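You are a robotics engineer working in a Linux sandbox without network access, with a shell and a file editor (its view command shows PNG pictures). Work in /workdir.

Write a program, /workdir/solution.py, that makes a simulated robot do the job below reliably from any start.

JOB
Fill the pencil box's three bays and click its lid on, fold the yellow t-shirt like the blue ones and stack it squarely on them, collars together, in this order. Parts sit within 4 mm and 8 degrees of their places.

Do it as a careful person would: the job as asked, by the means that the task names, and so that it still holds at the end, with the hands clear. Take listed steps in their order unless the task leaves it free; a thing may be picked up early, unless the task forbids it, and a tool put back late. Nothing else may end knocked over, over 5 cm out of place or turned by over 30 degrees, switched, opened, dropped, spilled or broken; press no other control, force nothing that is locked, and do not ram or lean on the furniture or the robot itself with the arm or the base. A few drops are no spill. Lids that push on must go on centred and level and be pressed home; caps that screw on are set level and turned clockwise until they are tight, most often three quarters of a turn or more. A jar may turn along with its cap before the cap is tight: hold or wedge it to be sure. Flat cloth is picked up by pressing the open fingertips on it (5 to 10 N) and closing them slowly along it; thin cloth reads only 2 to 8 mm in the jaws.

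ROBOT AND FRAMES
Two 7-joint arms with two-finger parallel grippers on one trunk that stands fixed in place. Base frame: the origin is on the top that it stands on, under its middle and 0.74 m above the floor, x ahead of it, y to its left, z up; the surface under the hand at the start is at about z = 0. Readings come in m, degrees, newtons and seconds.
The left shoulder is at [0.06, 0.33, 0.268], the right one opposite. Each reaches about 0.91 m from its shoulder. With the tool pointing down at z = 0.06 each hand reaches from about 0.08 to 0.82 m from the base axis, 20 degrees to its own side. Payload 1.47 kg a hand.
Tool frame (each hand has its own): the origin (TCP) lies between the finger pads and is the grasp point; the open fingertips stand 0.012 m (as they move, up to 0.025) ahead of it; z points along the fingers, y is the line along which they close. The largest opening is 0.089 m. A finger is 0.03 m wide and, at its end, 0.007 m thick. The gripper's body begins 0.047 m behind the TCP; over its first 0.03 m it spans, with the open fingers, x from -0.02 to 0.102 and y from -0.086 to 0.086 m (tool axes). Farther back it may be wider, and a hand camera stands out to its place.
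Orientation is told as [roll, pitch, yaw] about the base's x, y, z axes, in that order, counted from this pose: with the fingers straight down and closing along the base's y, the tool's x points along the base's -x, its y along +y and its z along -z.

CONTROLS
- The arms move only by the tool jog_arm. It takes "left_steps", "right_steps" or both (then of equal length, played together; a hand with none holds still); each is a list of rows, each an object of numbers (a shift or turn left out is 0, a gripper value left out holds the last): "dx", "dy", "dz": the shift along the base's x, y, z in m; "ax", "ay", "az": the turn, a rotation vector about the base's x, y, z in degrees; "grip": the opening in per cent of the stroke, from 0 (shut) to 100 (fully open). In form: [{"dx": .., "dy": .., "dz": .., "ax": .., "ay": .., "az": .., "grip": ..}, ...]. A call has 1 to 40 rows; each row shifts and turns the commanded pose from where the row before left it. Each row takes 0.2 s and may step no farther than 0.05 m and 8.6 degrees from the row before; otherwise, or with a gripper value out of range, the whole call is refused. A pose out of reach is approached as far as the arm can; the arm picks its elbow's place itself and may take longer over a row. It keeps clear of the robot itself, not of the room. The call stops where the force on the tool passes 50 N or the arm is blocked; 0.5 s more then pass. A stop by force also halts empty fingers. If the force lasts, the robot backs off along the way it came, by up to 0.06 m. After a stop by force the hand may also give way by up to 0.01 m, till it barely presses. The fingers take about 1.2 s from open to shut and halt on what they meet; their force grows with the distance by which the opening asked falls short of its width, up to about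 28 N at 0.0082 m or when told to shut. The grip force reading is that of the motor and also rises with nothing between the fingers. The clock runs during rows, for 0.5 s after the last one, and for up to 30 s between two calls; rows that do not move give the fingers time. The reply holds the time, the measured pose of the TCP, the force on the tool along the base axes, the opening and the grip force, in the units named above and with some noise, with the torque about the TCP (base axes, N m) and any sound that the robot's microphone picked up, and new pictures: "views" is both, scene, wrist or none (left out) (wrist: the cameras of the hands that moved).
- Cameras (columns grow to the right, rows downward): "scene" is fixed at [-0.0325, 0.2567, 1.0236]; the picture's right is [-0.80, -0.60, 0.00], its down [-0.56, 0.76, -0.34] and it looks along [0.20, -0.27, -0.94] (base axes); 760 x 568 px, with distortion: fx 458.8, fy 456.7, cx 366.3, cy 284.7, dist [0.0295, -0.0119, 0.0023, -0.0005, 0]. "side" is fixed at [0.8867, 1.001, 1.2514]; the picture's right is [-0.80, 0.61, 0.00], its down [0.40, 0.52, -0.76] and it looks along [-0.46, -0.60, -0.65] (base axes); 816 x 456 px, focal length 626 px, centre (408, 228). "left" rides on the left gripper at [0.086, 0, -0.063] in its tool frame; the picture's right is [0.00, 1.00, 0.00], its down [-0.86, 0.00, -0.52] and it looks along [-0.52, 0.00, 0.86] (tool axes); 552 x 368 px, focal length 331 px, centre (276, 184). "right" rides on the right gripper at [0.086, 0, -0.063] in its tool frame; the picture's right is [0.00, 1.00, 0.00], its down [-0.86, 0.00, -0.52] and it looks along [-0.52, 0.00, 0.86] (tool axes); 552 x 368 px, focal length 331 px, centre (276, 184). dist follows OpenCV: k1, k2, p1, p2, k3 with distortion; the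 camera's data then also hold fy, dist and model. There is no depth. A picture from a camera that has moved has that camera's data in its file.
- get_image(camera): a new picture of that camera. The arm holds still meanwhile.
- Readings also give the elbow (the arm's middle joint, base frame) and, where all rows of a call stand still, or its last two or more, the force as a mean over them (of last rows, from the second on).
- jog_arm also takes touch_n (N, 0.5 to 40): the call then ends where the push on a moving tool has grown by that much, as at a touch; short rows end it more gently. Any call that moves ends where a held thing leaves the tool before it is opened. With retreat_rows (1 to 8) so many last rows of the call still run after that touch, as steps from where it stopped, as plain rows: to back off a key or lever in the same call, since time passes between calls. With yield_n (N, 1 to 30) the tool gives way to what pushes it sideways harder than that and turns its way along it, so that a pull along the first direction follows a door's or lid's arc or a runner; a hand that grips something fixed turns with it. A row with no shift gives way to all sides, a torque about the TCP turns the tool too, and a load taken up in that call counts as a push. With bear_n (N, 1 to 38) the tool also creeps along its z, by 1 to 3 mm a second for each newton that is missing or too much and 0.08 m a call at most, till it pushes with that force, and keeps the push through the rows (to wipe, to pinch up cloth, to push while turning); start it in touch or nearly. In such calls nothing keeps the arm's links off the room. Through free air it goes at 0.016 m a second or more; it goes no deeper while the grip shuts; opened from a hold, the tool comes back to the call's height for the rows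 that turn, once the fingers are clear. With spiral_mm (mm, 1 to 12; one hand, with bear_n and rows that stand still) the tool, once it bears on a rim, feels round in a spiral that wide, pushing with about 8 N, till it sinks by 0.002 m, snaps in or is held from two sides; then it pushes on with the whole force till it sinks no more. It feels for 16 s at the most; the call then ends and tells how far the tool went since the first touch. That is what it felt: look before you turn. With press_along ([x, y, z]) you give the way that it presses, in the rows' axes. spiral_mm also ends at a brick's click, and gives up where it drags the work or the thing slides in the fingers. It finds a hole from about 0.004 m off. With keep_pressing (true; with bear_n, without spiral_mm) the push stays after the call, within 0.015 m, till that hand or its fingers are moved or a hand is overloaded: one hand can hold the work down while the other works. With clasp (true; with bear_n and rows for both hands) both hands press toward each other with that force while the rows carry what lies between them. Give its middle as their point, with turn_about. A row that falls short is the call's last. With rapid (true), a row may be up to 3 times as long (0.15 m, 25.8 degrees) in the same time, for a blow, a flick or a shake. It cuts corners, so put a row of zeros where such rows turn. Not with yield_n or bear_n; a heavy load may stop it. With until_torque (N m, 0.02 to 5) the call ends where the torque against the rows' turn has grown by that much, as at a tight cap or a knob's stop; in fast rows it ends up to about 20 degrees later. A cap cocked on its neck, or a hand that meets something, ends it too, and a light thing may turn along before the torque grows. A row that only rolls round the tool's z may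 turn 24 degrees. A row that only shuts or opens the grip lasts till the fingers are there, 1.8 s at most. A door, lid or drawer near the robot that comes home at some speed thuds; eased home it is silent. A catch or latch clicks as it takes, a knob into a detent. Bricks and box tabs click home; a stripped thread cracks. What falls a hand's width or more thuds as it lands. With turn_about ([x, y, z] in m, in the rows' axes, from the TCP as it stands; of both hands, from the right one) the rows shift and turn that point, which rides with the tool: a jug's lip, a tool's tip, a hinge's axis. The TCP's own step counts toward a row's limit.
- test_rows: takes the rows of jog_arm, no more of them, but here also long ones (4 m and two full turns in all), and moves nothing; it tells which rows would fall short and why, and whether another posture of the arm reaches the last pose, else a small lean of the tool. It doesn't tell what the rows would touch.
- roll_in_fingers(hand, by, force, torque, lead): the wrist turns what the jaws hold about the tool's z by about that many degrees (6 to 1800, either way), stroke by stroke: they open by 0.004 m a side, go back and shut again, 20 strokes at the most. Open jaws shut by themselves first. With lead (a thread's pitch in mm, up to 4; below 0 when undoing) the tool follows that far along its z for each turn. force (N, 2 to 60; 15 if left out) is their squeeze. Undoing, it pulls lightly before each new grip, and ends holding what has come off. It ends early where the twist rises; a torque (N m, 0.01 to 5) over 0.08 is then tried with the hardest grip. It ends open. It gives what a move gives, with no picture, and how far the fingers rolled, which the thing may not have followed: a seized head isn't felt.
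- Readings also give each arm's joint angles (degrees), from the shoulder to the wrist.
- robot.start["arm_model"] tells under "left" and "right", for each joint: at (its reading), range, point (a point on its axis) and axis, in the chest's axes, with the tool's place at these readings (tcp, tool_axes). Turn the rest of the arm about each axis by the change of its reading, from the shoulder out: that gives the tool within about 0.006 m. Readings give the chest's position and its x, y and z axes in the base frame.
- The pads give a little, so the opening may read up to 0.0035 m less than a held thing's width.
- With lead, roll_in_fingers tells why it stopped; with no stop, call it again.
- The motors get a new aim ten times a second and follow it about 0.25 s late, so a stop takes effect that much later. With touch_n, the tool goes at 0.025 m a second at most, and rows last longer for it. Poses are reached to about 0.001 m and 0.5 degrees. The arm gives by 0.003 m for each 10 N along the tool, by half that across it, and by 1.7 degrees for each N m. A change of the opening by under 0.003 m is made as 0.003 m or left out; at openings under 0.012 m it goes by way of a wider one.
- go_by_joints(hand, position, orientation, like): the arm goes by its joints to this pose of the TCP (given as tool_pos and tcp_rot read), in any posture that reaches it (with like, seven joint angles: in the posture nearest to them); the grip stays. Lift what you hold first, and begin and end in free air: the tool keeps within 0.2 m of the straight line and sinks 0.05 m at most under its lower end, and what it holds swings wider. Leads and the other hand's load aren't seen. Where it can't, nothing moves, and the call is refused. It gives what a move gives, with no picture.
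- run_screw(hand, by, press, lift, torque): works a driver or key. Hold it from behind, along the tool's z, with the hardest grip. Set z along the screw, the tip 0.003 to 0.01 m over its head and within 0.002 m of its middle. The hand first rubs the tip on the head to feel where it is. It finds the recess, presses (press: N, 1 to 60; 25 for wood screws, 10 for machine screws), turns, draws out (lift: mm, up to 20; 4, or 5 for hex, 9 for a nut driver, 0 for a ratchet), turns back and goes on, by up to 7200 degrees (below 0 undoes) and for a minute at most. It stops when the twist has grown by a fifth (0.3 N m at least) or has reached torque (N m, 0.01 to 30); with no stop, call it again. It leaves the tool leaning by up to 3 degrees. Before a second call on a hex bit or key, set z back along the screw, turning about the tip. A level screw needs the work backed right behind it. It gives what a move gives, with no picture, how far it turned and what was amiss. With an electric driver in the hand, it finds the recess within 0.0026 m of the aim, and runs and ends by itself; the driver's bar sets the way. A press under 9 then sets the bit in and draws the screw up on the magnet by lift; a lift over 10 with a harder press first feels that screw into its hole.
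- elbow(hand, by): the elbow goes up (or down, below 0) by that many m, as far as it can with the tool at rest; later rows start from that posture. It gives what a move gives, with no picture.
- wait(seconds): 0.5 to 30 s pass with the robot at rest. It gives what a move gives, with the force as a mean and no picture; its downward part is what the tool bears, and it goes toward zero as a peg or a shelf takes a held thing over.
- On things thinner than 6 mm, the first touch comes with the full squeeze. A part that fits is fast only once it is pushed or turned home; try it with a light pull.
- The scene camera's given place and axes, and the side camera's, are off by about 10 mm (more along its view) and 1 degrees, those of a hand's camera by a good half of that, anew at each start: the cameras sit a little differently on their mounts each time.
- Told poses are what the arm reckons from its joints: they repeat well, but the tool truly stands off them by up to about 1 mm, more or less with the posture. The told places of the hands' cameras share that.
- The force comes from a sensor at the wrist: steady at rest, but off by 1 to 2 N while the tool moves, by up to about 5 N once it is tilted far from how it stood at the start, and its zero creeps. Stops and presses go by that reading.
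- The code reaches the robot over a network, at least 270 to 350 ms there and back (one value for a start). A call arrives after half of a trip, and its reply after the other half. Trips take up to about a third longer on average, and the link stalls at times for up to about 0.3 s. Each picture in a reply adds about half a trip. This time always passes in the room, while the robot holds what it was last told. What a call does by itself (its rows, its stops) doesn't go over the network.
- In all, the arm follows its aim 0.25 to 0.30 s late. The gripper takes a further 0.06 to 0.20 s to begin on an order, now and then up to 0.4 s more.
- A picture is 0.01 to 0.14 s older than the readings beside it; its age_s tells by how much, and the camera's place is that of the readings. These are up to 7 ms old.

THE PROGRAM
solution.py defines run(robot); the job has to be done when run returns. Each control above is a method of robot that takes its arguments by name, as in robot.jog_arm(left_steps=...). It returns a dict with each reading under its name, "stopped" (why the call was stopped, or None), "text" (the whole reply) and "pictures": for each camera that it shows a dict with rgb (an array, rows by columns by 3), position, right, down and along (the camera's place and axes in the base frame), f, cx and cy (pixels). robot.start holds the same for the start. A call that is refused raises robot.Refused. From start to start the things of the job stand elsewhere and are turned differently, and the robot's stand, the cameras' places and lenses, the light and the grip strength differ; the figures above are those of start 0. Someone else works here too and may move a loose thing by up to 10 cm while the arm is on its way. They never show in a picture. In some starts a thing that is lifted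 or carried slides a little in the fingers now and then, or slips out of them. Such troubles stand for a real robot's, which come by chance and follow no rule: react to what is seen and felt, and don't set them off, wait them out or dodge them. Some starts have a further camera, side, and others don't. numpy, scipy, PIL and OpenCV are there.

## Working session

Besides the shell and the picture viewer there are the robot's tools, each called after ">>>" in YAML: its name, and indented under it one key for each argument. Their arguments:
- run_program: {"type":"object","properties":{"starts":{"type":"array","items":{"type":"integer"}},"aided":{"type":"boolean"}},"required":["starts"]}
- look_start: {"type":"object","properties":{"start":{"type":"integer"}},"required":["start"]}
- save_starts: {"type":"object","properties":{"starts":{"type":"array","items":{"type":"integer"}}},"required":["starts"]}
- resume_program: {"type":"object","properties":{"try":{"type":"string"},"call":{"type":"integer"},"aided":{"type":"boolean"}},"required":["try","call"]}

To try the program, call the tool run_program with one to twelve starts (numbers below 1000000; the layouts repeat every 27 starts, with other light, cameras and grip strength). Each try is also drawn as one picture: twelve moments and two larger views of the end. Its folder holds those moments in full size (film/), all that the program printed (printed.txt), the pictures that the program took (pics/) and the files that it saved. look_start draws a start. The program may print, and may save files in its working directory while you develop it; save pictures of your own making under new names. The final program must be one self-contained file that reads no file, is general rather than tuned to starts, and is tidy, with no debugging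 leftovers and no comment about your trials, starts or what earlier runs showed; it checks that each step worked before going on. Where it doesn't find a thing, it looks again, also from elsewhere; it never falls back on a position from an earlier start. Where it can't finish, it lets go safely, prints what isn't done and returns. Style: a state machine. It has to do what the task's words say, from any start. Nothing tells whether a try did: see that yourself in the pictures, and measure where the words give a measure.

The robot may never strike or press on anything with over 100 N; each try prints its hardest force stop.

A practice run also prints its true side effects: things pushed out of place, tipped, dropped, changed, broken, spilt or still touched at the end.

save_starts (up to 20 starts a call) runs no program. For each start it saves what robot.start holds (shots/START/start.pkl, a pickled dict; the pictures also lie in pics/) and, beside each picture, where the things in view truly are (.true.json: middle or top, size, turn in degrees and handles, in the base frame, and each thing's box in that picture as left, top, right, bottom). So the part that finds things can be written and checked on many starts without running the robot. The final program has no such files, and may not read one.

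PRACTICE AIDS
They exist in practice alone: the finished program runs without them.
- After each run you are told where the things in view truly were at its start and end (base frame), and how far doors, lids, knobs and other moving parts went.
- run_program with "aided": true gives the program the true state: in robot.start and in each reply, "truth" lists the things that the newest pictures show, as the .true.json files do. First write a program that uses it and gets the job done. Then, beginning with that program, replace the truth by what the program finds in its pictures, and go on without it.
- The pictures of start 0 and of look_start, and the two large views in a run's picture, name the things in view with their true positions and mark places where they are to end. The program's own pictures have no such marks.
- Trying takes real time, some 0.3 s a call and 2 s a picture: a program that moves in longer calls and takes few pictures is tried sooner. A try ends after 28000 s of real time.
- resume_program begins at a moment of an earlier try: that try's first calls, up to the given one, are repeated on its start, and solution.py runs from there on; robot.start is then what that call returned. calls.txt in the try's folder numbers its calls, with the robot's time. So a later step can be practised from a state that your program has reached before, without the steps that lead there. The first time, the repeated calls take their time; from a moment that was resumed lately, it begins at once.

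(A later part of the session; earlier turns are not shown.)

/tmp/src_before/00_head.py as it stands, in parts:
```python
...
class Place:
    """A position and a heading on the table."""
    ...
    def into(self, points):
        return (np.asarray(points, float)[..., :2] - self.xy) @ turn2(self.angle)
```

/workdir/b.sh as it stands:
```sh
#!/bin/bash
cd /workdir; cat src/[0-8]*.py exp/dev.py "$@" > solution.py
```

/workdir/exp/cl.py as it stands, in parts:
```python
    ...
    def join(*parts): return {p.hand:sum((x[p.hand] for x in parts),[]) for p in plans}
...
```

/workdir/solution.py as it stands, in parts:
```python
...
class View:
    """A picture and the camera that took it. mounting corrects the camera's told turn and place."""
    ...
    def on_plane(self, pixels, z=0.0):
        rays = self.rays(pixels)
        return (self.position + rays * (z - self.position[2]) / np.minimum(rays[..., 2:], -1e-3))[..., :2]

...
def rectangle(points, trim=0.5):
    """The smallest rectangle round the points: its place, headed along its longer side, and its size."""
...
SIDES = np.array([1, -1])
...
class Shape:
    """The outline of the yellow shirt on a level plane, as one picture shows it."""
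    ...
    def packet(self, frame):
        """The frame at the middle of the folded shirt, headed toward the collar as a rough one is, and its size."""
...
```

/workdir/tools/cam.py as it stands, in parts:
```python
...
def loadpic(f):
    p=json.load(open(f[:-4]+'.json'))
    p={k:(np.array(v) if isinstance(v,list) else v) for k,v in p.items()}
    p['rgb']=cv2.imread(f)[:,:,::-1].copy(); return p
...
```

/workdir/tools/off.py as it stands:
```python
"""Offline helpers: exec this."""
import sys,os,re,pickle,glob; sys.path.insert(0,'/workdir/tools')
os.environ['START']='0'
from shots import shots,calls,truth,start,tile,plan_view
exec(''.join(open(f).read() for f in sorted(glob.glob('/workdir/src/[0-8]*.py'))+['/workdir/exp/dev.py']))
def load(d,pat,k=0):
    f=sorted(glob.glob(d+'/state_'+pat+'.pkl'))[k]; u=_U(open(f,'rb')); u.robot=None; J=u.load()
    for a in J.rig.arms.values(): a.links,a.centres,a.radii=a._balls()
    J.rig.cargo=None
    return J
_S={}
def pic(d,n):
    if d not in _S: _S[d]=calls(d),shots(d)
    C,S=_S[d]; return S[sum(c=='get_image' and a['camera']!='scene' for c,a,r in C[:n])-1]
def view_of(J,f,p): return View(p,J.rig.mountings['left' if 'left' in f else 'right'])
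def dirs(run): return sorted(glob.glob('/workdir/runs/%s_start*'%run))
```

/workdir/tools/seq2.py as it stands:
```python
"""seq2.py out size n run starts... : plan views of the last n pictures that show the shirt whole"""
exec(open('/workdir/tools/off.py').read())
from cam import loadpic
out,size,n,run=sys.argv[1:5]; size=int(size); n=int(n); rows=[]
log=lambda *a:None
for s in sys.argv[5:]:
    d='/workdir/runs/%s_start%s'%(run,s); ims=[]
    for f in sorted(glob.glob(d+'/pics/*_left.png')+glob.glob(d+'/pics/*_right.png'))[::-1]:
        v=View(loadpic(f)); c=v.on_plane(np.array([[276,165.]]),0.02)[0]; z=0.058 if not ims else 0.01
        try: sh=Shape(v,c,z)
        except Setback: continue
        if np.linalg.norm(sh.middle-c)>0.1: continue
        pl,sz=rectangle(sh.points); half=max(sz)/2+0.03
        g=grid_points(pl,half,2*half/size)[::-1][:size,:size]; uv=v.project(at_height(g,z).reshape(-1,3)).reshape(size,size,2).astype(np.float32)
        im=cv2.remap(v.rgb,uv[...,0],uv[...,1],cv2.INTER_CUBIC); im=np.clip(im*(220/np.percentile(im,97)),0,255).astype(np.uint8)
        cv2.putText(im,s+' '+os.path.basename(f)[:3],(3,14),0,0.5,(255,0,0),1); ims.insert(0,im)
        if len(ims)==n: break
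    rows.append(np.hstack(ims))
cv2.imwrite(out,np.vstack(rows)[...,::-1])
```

View /workdir/view/a.png

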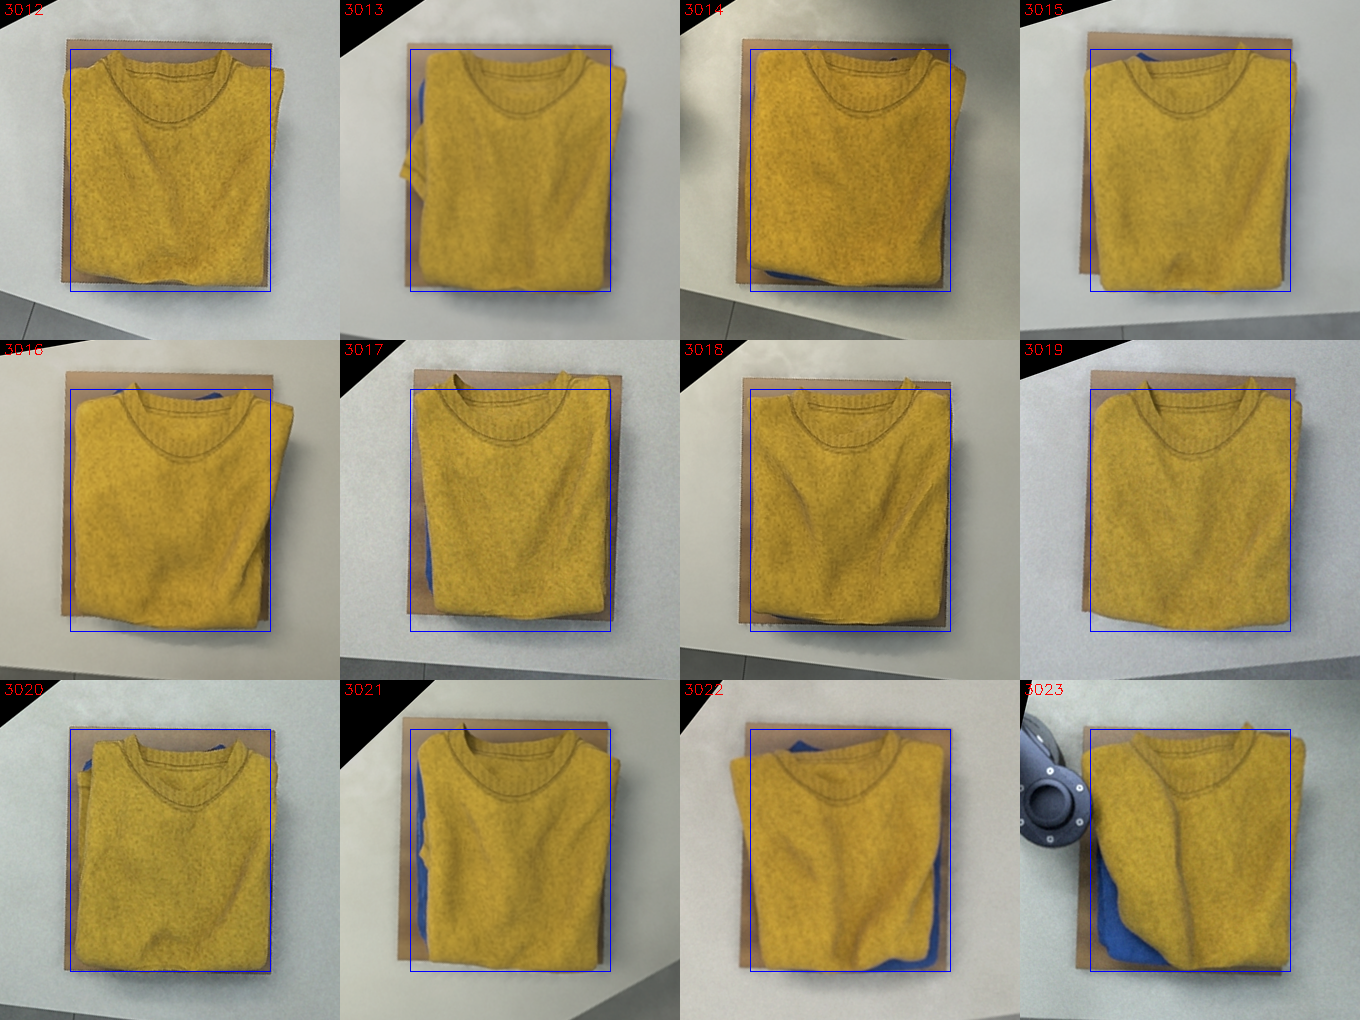

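View /workdir/view/b.png

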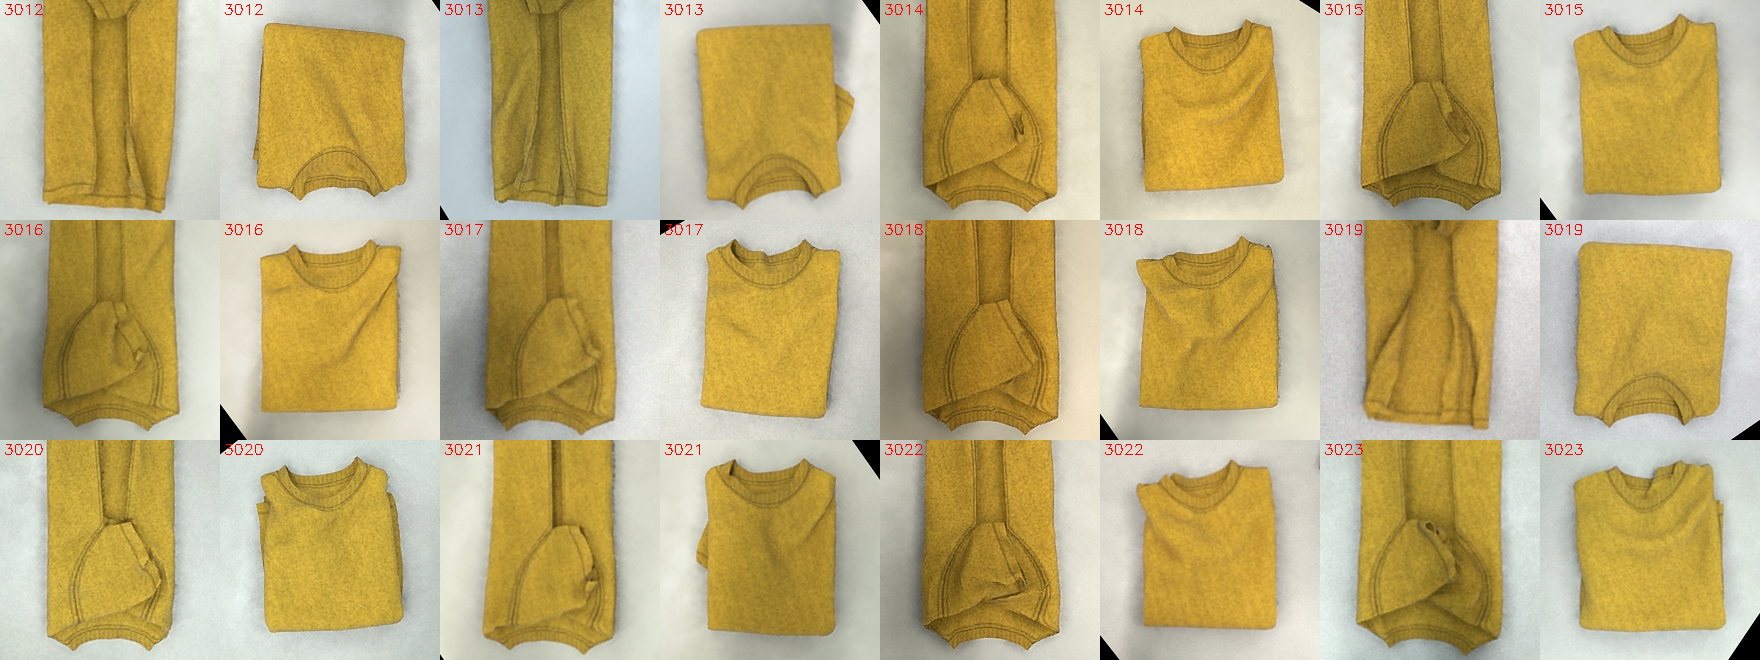

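```bash
cd /workdir; ./b.sh; rm -f view/a.png view/b.png; python3 tools/seq2.py view/a.png 290 6 039 3013 3021 3022 3023; python3 tools/stage2.py view/b.png 300 4 ONPILE:0:0.16:0.06 037_2051 032_1106 032_1097 037_2042; cat src/[0-8]*.py > solution.py; awk 'NR>272' runs/039_start3022/calls.txt | awk '{printf "%s:%.1f%s ",$1,$2-p,substr($4,1,2);p=$2}'; sed -n 330,467p src/20_arm.py
```

```text
273:580.5go 274:1.0jo 275:0.4ge 276:2.1go 277:2.0go 278:1.2jo 279:0.4ge 280:5.9go 281:3.4go 282:2.2jo 283:1.6jo 284:2.2jo 285:4.1jo 286:1.7jo 287:2.3jo 288:2.5go 289:1.9jo 290:0.3ge 291:2.5go 292:2.7go 293:1.1jo 294:0.3ge 295:2.6go 296:3.9go 297:1.2jo 298:1.7jo 299:3.1jo 300:1.6jo 301:2.6go 302:1.1jo 303:0.3ge 304:3.3go 305:1.1jo 306:0.4ge 307:3.9go 308:1.8jo 309:1.5jo 310:1.9jo 311:3.9jo 312:1.7jo 313:1.7jo 314:2.9go 315:1.9jo 316:0.3ge 317:3.3go 318:2.3jo 319:1.3jo 320:3.7jo 321:2.4go 322:2.3jo 323:0.3ge         kept = [0]
        while kept[-1] < len(route) - 1:
            kept.append(next(k for k in range(len(route) - 1, kept[-1], -1)
                             if k == kept[-1] + 1 or self.open_way(hand, route[kept[-1]], route[k], floor, gap)))
        return [route[k] for k in kept[1:]]

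    # moving

    def glide(self, hand, goal, floor):
        """Follow the tool's track of a straight joint move in rows, if that is clear and ends near the goal posture."""
        arm, start = self.arms[hand], self.joints(hand)
        line = np.linspace(start, goal, int(np.abs(goal - start).max() / 0.1) + 2)
        poses, postures = list(zip(*arm.pose(line[1:]))), [start]
        for pose in poses:
            q, miss = arm.solve(postures[-1][None], pose, 4)
            if miss[0] > 0.002 or abs(q[0, 5]) < 0.15:
                return False
            postures.append(q[0])
        needed = np.minimum([0.03, 0.01], self.gaps(hand, line, floor)) - 0.005
        if np.abs(postures[-1] - goal).max() > 0.2 or (self.gaps(hand, np.array(postures), floor) < needed).any():
            return False
        unhindered(self.follow(hand, poses))
        return True

    def swing(self, hand, goal, floor):
        """Go straight in joint space to the goal, or as far toward it as the robot accepts. Gives the posture aimed at."""
        arm, start = self.arms[hand], self.joints(hand)
        track, axes = arm.pose(np.linspace(start, goal, 12))
        if (segment_distance(track, track[0], track[-1]).max() < 0.17
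                and track[:, 2].min() > min(track[0, 2], track[-1, 2]) - 0.04):
            angles = Rotation.from_matrix(axes[-1] @ np.diag([-1.0, 1.0, -1.0])).as_euler("xyz", degrees=True)
            try:
                unhindered(self.call("go_by_joints", hand=hand, position=track[-1].tolist(),
                                     orientation=angles.tolist(), like=np.degrees(goal).tolist()))
                return goal
            except Refusal:
                if np.abs(goal - start).max() < 0.5 and self.glide(hand, goal, floor):
                    return goal
                if np.abs(goal - start).max() < 0.2:
                    raise
        return self.swing(hand, (start + goal) / 2, floor)

    def can_follow(self, plan):
        """Whether the arm stands at the beginning of a plan in a posture that leads through it."""
        q = self.joints(plan.hand)[None]
        as_planned = np.abs(q - plan.postures[0]).max() < 0.22
        miss = np.linalg.norm(self.arms[plan.hand].pose(plan.postures[0][None])[0] - self.pose(plan.hand)[0])
        if not as_planned and miss > 0.015:
            return False
        if as_planned and np.abs(plan.postures)[:, 5].min() < 0.2:
            return True  # round a straight wrist, a second rehearsal would tell no more than the first
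        poses = [(position[None], axes[None]) for position, axes in plan.poses]
        for start, end in zip(poses, poses[1:]):
            q, risk = self.rehearse(plan.hand, q, start, end, [None, None], 0.15 if as_planned else 1.0)
            if not np.isfinite(risk[0]):
                return False
        return True

    def travel(self, plan, floor=0.06):
        """Bring the hand through free air to the beginning of a plan."""
        hand, route = plan.hand, []
        self.unreached[hand].append(plan.postures[0])
        for _ in range(14):
            route = route or self.joint_route(hand, plan.postures[0], floor)
            start, aim = self.joints(hand), route[0]
            if not (self.arms[hand].slouch(aim[None])[0] > 0 and self.glide(hand, aim, floor)):
                aim = self.swing(hand, aim, floor)
            if aim is route[0]:
                route.pop(0)
            if not route and self.can_follow(plan):
                self.unreached[hand].pop()
                return
            if not route and np.abs(self.joints(hand) - start).max() < 0.005:
                break
            if np.abs(self.joints(hand) - aim).max() > 0.22:
                route = []
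        raise Setback("the %s arm did not come into its posture" % hand)

    def stand_clear(self, hand, postures, sight=None):
        """If need be, take an arm away from these postures of the other arm, and out of a cone of sight.

        sight is (eye, target, radius at the target)."""
        arm = self.arms[hand]

        def room(q):
            gaps = [self.gap_between_arms(hand, q, posture) for posture in postures]
            if sight is not None:
                eye, target, radius = sight
                balls = arm.balls(q)[:, arm.links > 1]
                spread = radius * np.clip((eye[2] - balls[..., 2]) / eye[2], 0, 1)
                gaps.append((segment_distance(balls, eye, target) - spread).min(1))
            return np.array(gaps)

        if room(self.joints(hand)[None]).min() > 0.05:
            return
        bearing, distance, height = (g.ravel() for g in np.meshgrid(np.radians(np.arange(0, 360, 20)),
                                                                    [0.22, 0.33, 0.45], [0.2, 0.35]))
        now = self.pose(hand)
        sides = bearing + angle_of(now[1][:, 0]) - angle_of(now[0] - arm.shoulder)
        spots = at_height(arm.shoulder[:2] + (heading(bearing) * distance).T, height)
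        q, _ = arm.postures((spots, tool_axes(sides, np.zeros((len(sides), 2)))), self.joints(hand))
        cost = (self.risk(hand, q, self.joints(other_hand(hand))) + 100 * np.maximum(0.08 - room(q), 0).sum(0)
                + 100 * np.maximum(-self.headroom(hand, q, 0.1), 0) + np.linalg.norm(q - self.joints(hand), axis=1)
                + 30 * arm.slouch(q) + self.misgiving(hand, q))
        goals = q[np.argsort(cost)[:80]][np.sort(cost)[:80] < cost.min() + 3]
        gap = np.minimum([0.03, 0.01], self.gaps(hand, self.joints(hand)[None], 0.06)) - 0.004
        crowding = [np.maximum(gap - self.gaps(hand, np.linspace(self.joints(hand), goal, 40), 0.06), 0).sum() for goal in goals]
        self.travel(Plan(hand, [], [goals[np.argmin(crowding)]], 0))

    def take_up(self, plans):
        """Bring one or both hands to the beginning of their plans; the hand that has to go nearer to the mast goes first."""
        if len(plans) == 1:
            self.stand_clear(other_hand(plans[0].hand), plans[0].postures)
            return self.travel(plans[0])
        first, second = sorted(plans, key=lambda plan: np.linalg.norm(plan.poses[0][0]))
        for last_try in (False, True):
            try:
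                way = np.linspace(self.joints(first.hand), first.postures[0], 6)
                self.stand_clear(second.hand, way[2:] if last_try else way[-1:])
                self.travel(first)
                return self.travel(second)
            except Refusal:
                if last_try:
                    raise
                first, second = second, first

    def rows(self, ways, step=0.045, starts=None):
        """Rows that take one or both hands through their poses in step with each other."""
        rows = {hand: [] for hand in ways}
        last = dict(starts or {hand: self.pose(hand) for hand in ways})
        for ends in zip(*ways.values()):
            count = max(steps_between(last[hand], end, step, np.radians(8.4)) for hand, end in zip(ways, ends))
            for hand, end in zip(ways, ends):
                row = np.r_[end[0] - last[hand][0], np.degrees(twist(last[hand][1], end[1]))] / count
                rows[hand] += [dict(zip(("dx", "dy", "dz", "ax", "ay", "az"), row.tolist())) for _ in range(count)]
                last[hand] = end
        return rows
```

View /workdir/view/a.png

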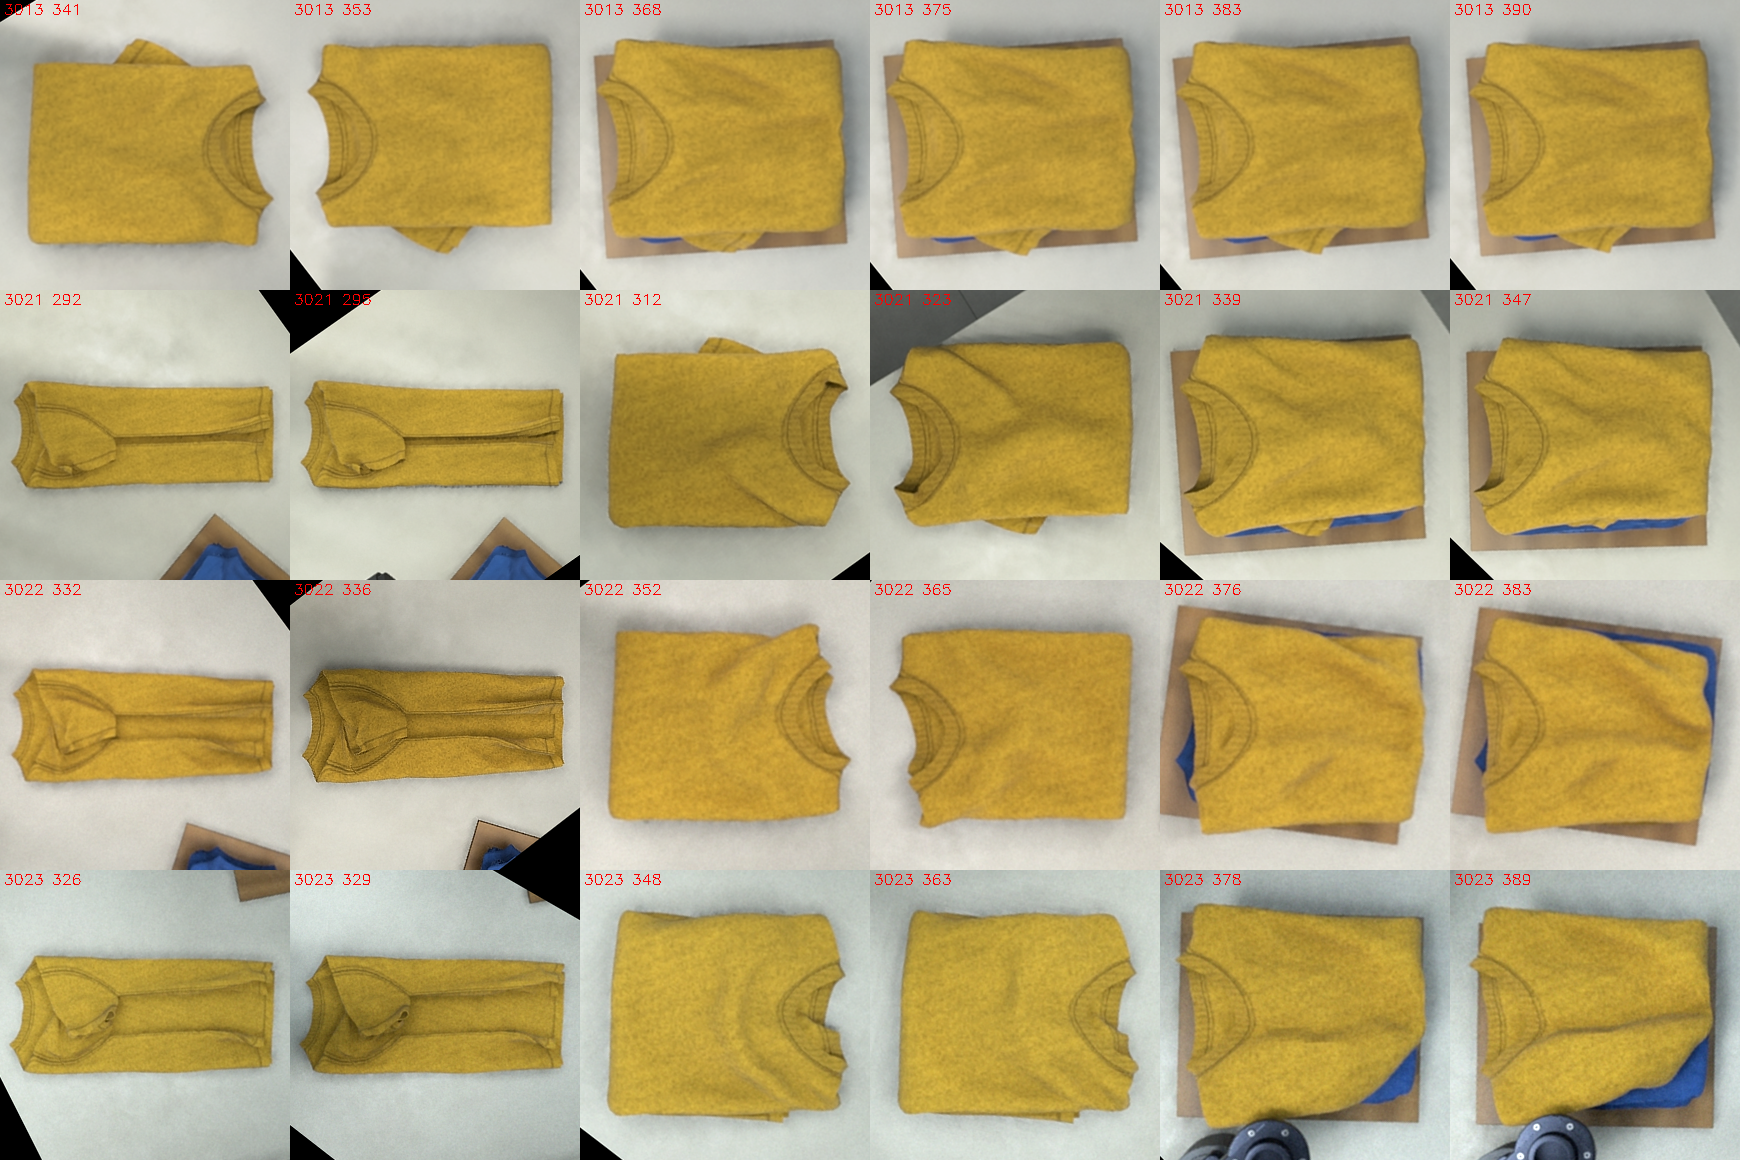

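View /workdir/view/b.png

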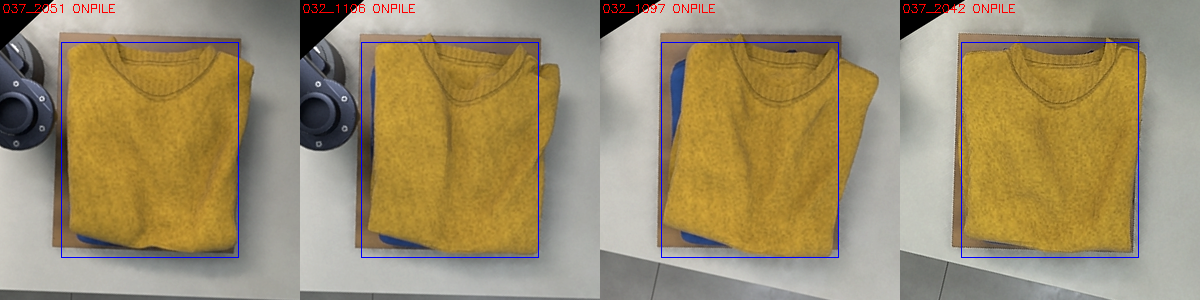

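```bash
cd /workdir; ./b.sh; cat > /tmp/bl.py <<'E'
exec(open('/workdir/tools/off.py').read())
from cam import loadpic
log=lambda *a:None
def stray(self, frame, lo):
    edge, found = frame.into(self.edge), []
    for side in SIDES:
        x, y = edge[(edge[:,0]>lo)&(edge[:,0]<0.07) & (edge[:, 1] * side > 0)].T
        inner = x < np.inf
        for _ in range(4):
            out = (y - np.polyval(np.polyfit(x[inner], y[inner], 1), x)) * side
            inner = out <= np.percentile(out, 60)
        out[x<-0.065]=0
        found.append((np.array([x, y])[:, np.argmax(out)], out.max()))
    return max(found, key=lambda pair: pair[1])
for d in dirs('038')+dirs('039')+dirs('032'):
    F=sorted(glob.glob(d+'/pics/*_left.png')+glob.glob(d+'/pics/*_right.png')); out=[]
    near=View(loadpic(F[-1])).on_plane(np.array([[276,150.]]),0.05)[0]
    for f in F[::-1][:14]:
        v=View(loadpic(f)); c=v.on_plane(np.array([[276,165.]]),0.02)[0]; on=np.linalg.norm(c-near)<0.1
        try: sh=Shape(v,c,0.06 if on else 0.012)
        except Setback: continue
        if np.linalg.norm(sh.middle-c)>0.1: continue
        pl,sz=rectangle(sh.points)
        if max(sz)>0.3: break
        hull=cv2.convexHull(sh.edge.astype(np.float32)); depth=np.array([cv2.pointPolygonTest(hull,tuple(map(float,p)),True) for p in sh.edge]); E=pl.into(sh.edge)
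        m=(np.abs(E[:,1])<0.06); a=pl.angle+np.pi*(depth[m&(E[:,0]<0)].mean()>depth[m&(E[:,0]>0)].mean())
        fr,sz=sh.packet(Place(pl.xy,a)); E=fr.into(sh.edge)
        gap=max(np.linalg.norm(E-sz/2*(-1,s),axis=1).min() for s in SIDES); p,e=stray(sh,fr,-0.086)
        out.insert(0,'%s gap %2.0f stray %2.0f@%3.0f'%('P' if on else 'T',gap*1e3,e*1e3,p[0]*1e3))
    print(d[-4:],' | '.join(out))
E
python3 /tmp/bl.py; cat src/[0-8]*.py > solution.py; grep -n "0\.00[0-4]" src/40_desk.py | head -30; grep -n "def extents" -A8 src/00_head.py
```

```text
3000 T gap  6 stray  3@ 48 | T gap  8 stray  3@ 45 | P gap 15 stray  5@ 70
3001 T gap  7 stray  5@ 69 | T gap  8 stray  5@ 68 | P gap 16 stray  3@-42
3002 T gap  9 stray  7@-17 | T gap 10 stray  7@-18 | P gap 17 stray  9@-12 | P gap 22 stray  5@-10
3003 T gap  9 stray 10@ 24 | T gap 12 stray 10@ 20 | P gap 18 stray  9@ 10
3004 T gap  8 stray 23@ 68 | T gap  9 stray 21@ 63 | P gap 17 stray  6@ 69 | P gap 18 stray 13@ 46 | P gap 17 stray  9@ -2
3005 T gap  6 stray  3@-10 | T gap  6 stray  4@-12 | P gap 11 stray  4@ 69
3006 T gap  8 stray  3@ 68 | T gap  8 stray  7@ 68 | P gap 16 stray 17@ 70 | P gap 15 stray  9@ 69
3007 T gap 10 stray  5@ 70 | T gap  9 stray  3@ 68 | P gap 16 stray  6@ 51
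3008 T gap 25 stray 30@ 68 | T gap 24 stray 23@ 66 | P gap 20 stray  7@ 10
3009 T gap  7 stray 11@ 70 | T gap  7 stray  7@ 66 | P gap 15 stray  9@-15
3010 T gap 10 stray  6@ 69 | T gap 10 stray  4@-12 | P gap 15 stray  7@ 69
3011 T gap 10 stray  6@  1 | T gap 10 stray  8@ -0 | P gap 15 stray 10@  1
3012 T gap 13 stray  4@ 67 | T gap 12 stray  4@ 68 | P gap 15 stray  3@ 22
3013 T gap 13 stray 25@ -4 | T gap 13 stray 25@ -8 | P gap 17 stray 16@ -3 | P gap 17 stray 20@ -4 | P gap 17 stray 21@ -5 | P gap 17 stray 20@ -6
3014 T gap  7 stray  3@-17 | T gap  6 stray  3@-23 | P gap 12 stray  5@-15
3015 T gap  8 stray  5@ 69 | T gap  8 stray  2@ 38 | P gap 15 stray  3@ 48
3016 T gap  7 stray  2@  7 | T gap  8 stray  2@ -1 | P gap 16 stray  6@-64
3017 T gap 10 stray  3@ 24 | T gap 10 stray  4@ -1 | P gap 14 stray  2@ 16
3018 T gap  8 stray 11@ 68 | T gap  8 stray 11@ 70 | P gap 11 stray  3@-62
3019 T gap  7 stray  3@ 31 | T gap  6 stray  4@ 26 | P gap 12 stray  2@ 30
3020 T gap  9 stray  7@ 65 | T gap 12 stray  8@ 59 | P gap  9 stray  3@-59
3021 T gap 12 stray 16@-11 | T gap 12 stray 16@-14 | P gap 18 stray 16@ -2 | P gap 14 stray  6@ -7
3022 T gap  6 stray 10@ 70 | T gap  7 stray  7@ 70 | P gap 17 stray  8@-64 | P gap 25 stray  5@ 69
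3023 T gap  9 stray  9@ 54 | T gap  9 stray  8@ 52 | P gap 51 stray 14@-48 | P gap 50 stray  6@ -6
1080 T gap  7 stray  3@ 20 | T gap  9 stray  3@ 26 | P gap 15 stray  4@-64 | P gap 18 stray  5@-24 | P gap 26 stray  5@ -1
1083 T gap  5 stray  5@ 67 | T gap  6 stray  4@ 62 | P gap 12 stray  5@ 69 | P gap 23 stray  4@ 66 | P gap 23 stray  5@ -8
1086 T gap  7 stray  8@-16 | T gap  8 stray  8@-21 | P gap 13 stray 10@-18 | P gap 28 stray 15@  2 | P gap 17 stray 10@ 11
1087 T gap  8 stray  3@ 67 | T gap  9 stray  2@ 16 | P gap 16 stray  3@-65 | P gap 14 stray  4@-26 | P gap 16 stray  6@ 12
1092 T gap 11 stray 14@ -3 | T gap 12 stray 15@ -3 | P gap 17 stray 17@  5 | P gap 47 stray 14@ 39 | P gap 28 stray 11@-65
1093 T gap  8 stray 11@ 45 | T gap  8 stray 11@ 48 | P gap 25 stray  8@ -0 | P gap 21 stray  9@ -1 | P gap 23 stray 10@-64 | P gap 73 stray 54@-50
1097 T gap 13 stray  3@ 69 | T gap 13 stray  8@ 70 | P gap 15 stray  4@-29 | P gap 15 stray  4@  2 | P gap 24 stray  6@ 20 | P gap 62 stray 25@-52
1098 T gap  9 stray  3@ 65 | T gap 10 stray  4@ 65 | P gap 16 stray  3@ 45 | P gap 22 stray 13@-24 | P gap 22 stray 14@ 67
1101 
1102 T gap  5 stray  3@-11 | T gap  5 stray  2@ 14 | P gap  9 stray  7@ 69 | P gap 14 stray 10@-25 | P gap 18 stray 15@ 69
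1103 T gap  5 stray  3@-20 | T gap  6 stray  3@-17 | P gap 14 stray  5@ 60 | P gap 14 stray  5@-64 | P gap 19 stray  4@-15
1106 T gap  9 stray  2@ 54 | T gap 10 stray  3@ 61 | P gap 14 stray 10@ 55 | P gap 15 stray 10@ 54 | P gap 15 stray 11@ 66 | P gap 15 stray 11@ 63 | P gap 15 stray 11@ 64 | P gap 17 stray  8@ -8 | P gap 20 stray 12@ 62
7:    drawn_back = np.interp(item.span, [0.035, 0.05, 0.065, 0.089], [-0.001, 0.001, 0.004, 0.011])
42:        top = grid_points(bay_of(item, self.box), (item.length / 2, item.width / 2), 0.001)
45:    def is_in_bay(self, item, place, slack=0.0035):
222:        spots = list(product(np.linspace(-0.015, 0.015, 7), np.outer([1, -1], item.span / 2 + np.array([0.002, 0.006, 0.01])).ravel()))
226:        return LID.distance(self.box, self.outline(LID)).min() < 0.003
234:        return max(self.ground(point, 0.003) for point in outline) == middle and self.gaps(item, outline).min() > 0 >= self.crowding(item)
238:    def feel_down(self, hand, depth, force=3.0, step=0.0015):
248:        rig.shift(hand, UP * (highest + 0.003 - tip_height(rig.pose(hand))))
256:        return any(item.height - 0.002 < self.feel_top(hand, item.height + 0.02, force) - FLOOR_HEIGHT < item.width + 0.002
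260:        if not -0.005 < self.rig.width(hand) - item.span < 0.0035:
274:        if self.feel_down(hand, bite + 0.012, 4.0, 0.003) < least_bite + 0.012:
277:        rig.jog({hand: [grip_row(item.span - 0.001), grip_row(0.0), {}]})
292:            rig.jog({hand: [{"dz": 0.0007}, grip_row(item.span + 0.006), {}]})
294:            rig.shift(hand, at_height(closing * closing[2] * -0.08, 0.002), 0.004, opening=rig.width(hand) + 0.0035)
304:            self.feel_down(plan.hand, tip_height(self.rig.pose(plan.hand)), 3.0, 0.004)
334:        self.feel_down(action.hands[0], 0.034, 2.0, 0.003)
356:        self.pick(plan, item, max(self.feel_top(plan.hand, item.height + 0.036) - item.height - 0.002, 0), 0.012, 0.004)
358:        self.feel_down(plan.hand, self.CARRY + 0.01, 3.0, 0.002)
367:            if (depth := self.feel_down(plan.hand, 0.0255, 3.0, 0.001)) > 0.0172:
396:        self.pick(plan, item, self.ground(place.xy), 0.008, item.height - item.grip_height - 0.002)
410:        if self.feel_down(hand, 0.022, 3.0, 0.002) > 0.02:
414:        self.feel_down(hand, 0.016, 2.0, 0.001)
```

```bash
cd /workdir; ls; wc -l src/*.py; cat src/[0-8]*.py | diff - solution.py && echo same
```

```text
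b.sh
bench.pkl
body.pkl
exp
pics
runs
shots
solution.py
src
src_021
src_bak22
src_bak24
src_bak28
src_bak32
src_bak38
src_bak39
start0
tools
view
    99 src/00_head.py
    59 src/05_things.py
   108 src/10_view.py
   546 src/20_arm.py
    57 src/22_look.py
   178 src/25_stroke.py
    77 src/30_room.py
   123 src/32_box.py
    60 src/34_items.py
   417 src/40_desk.py
   140 src/50_shape.py
    95 src/55_folds.py
   182 src/60_laundry.py
   198 src/70_job.py
  2339 total
same
```

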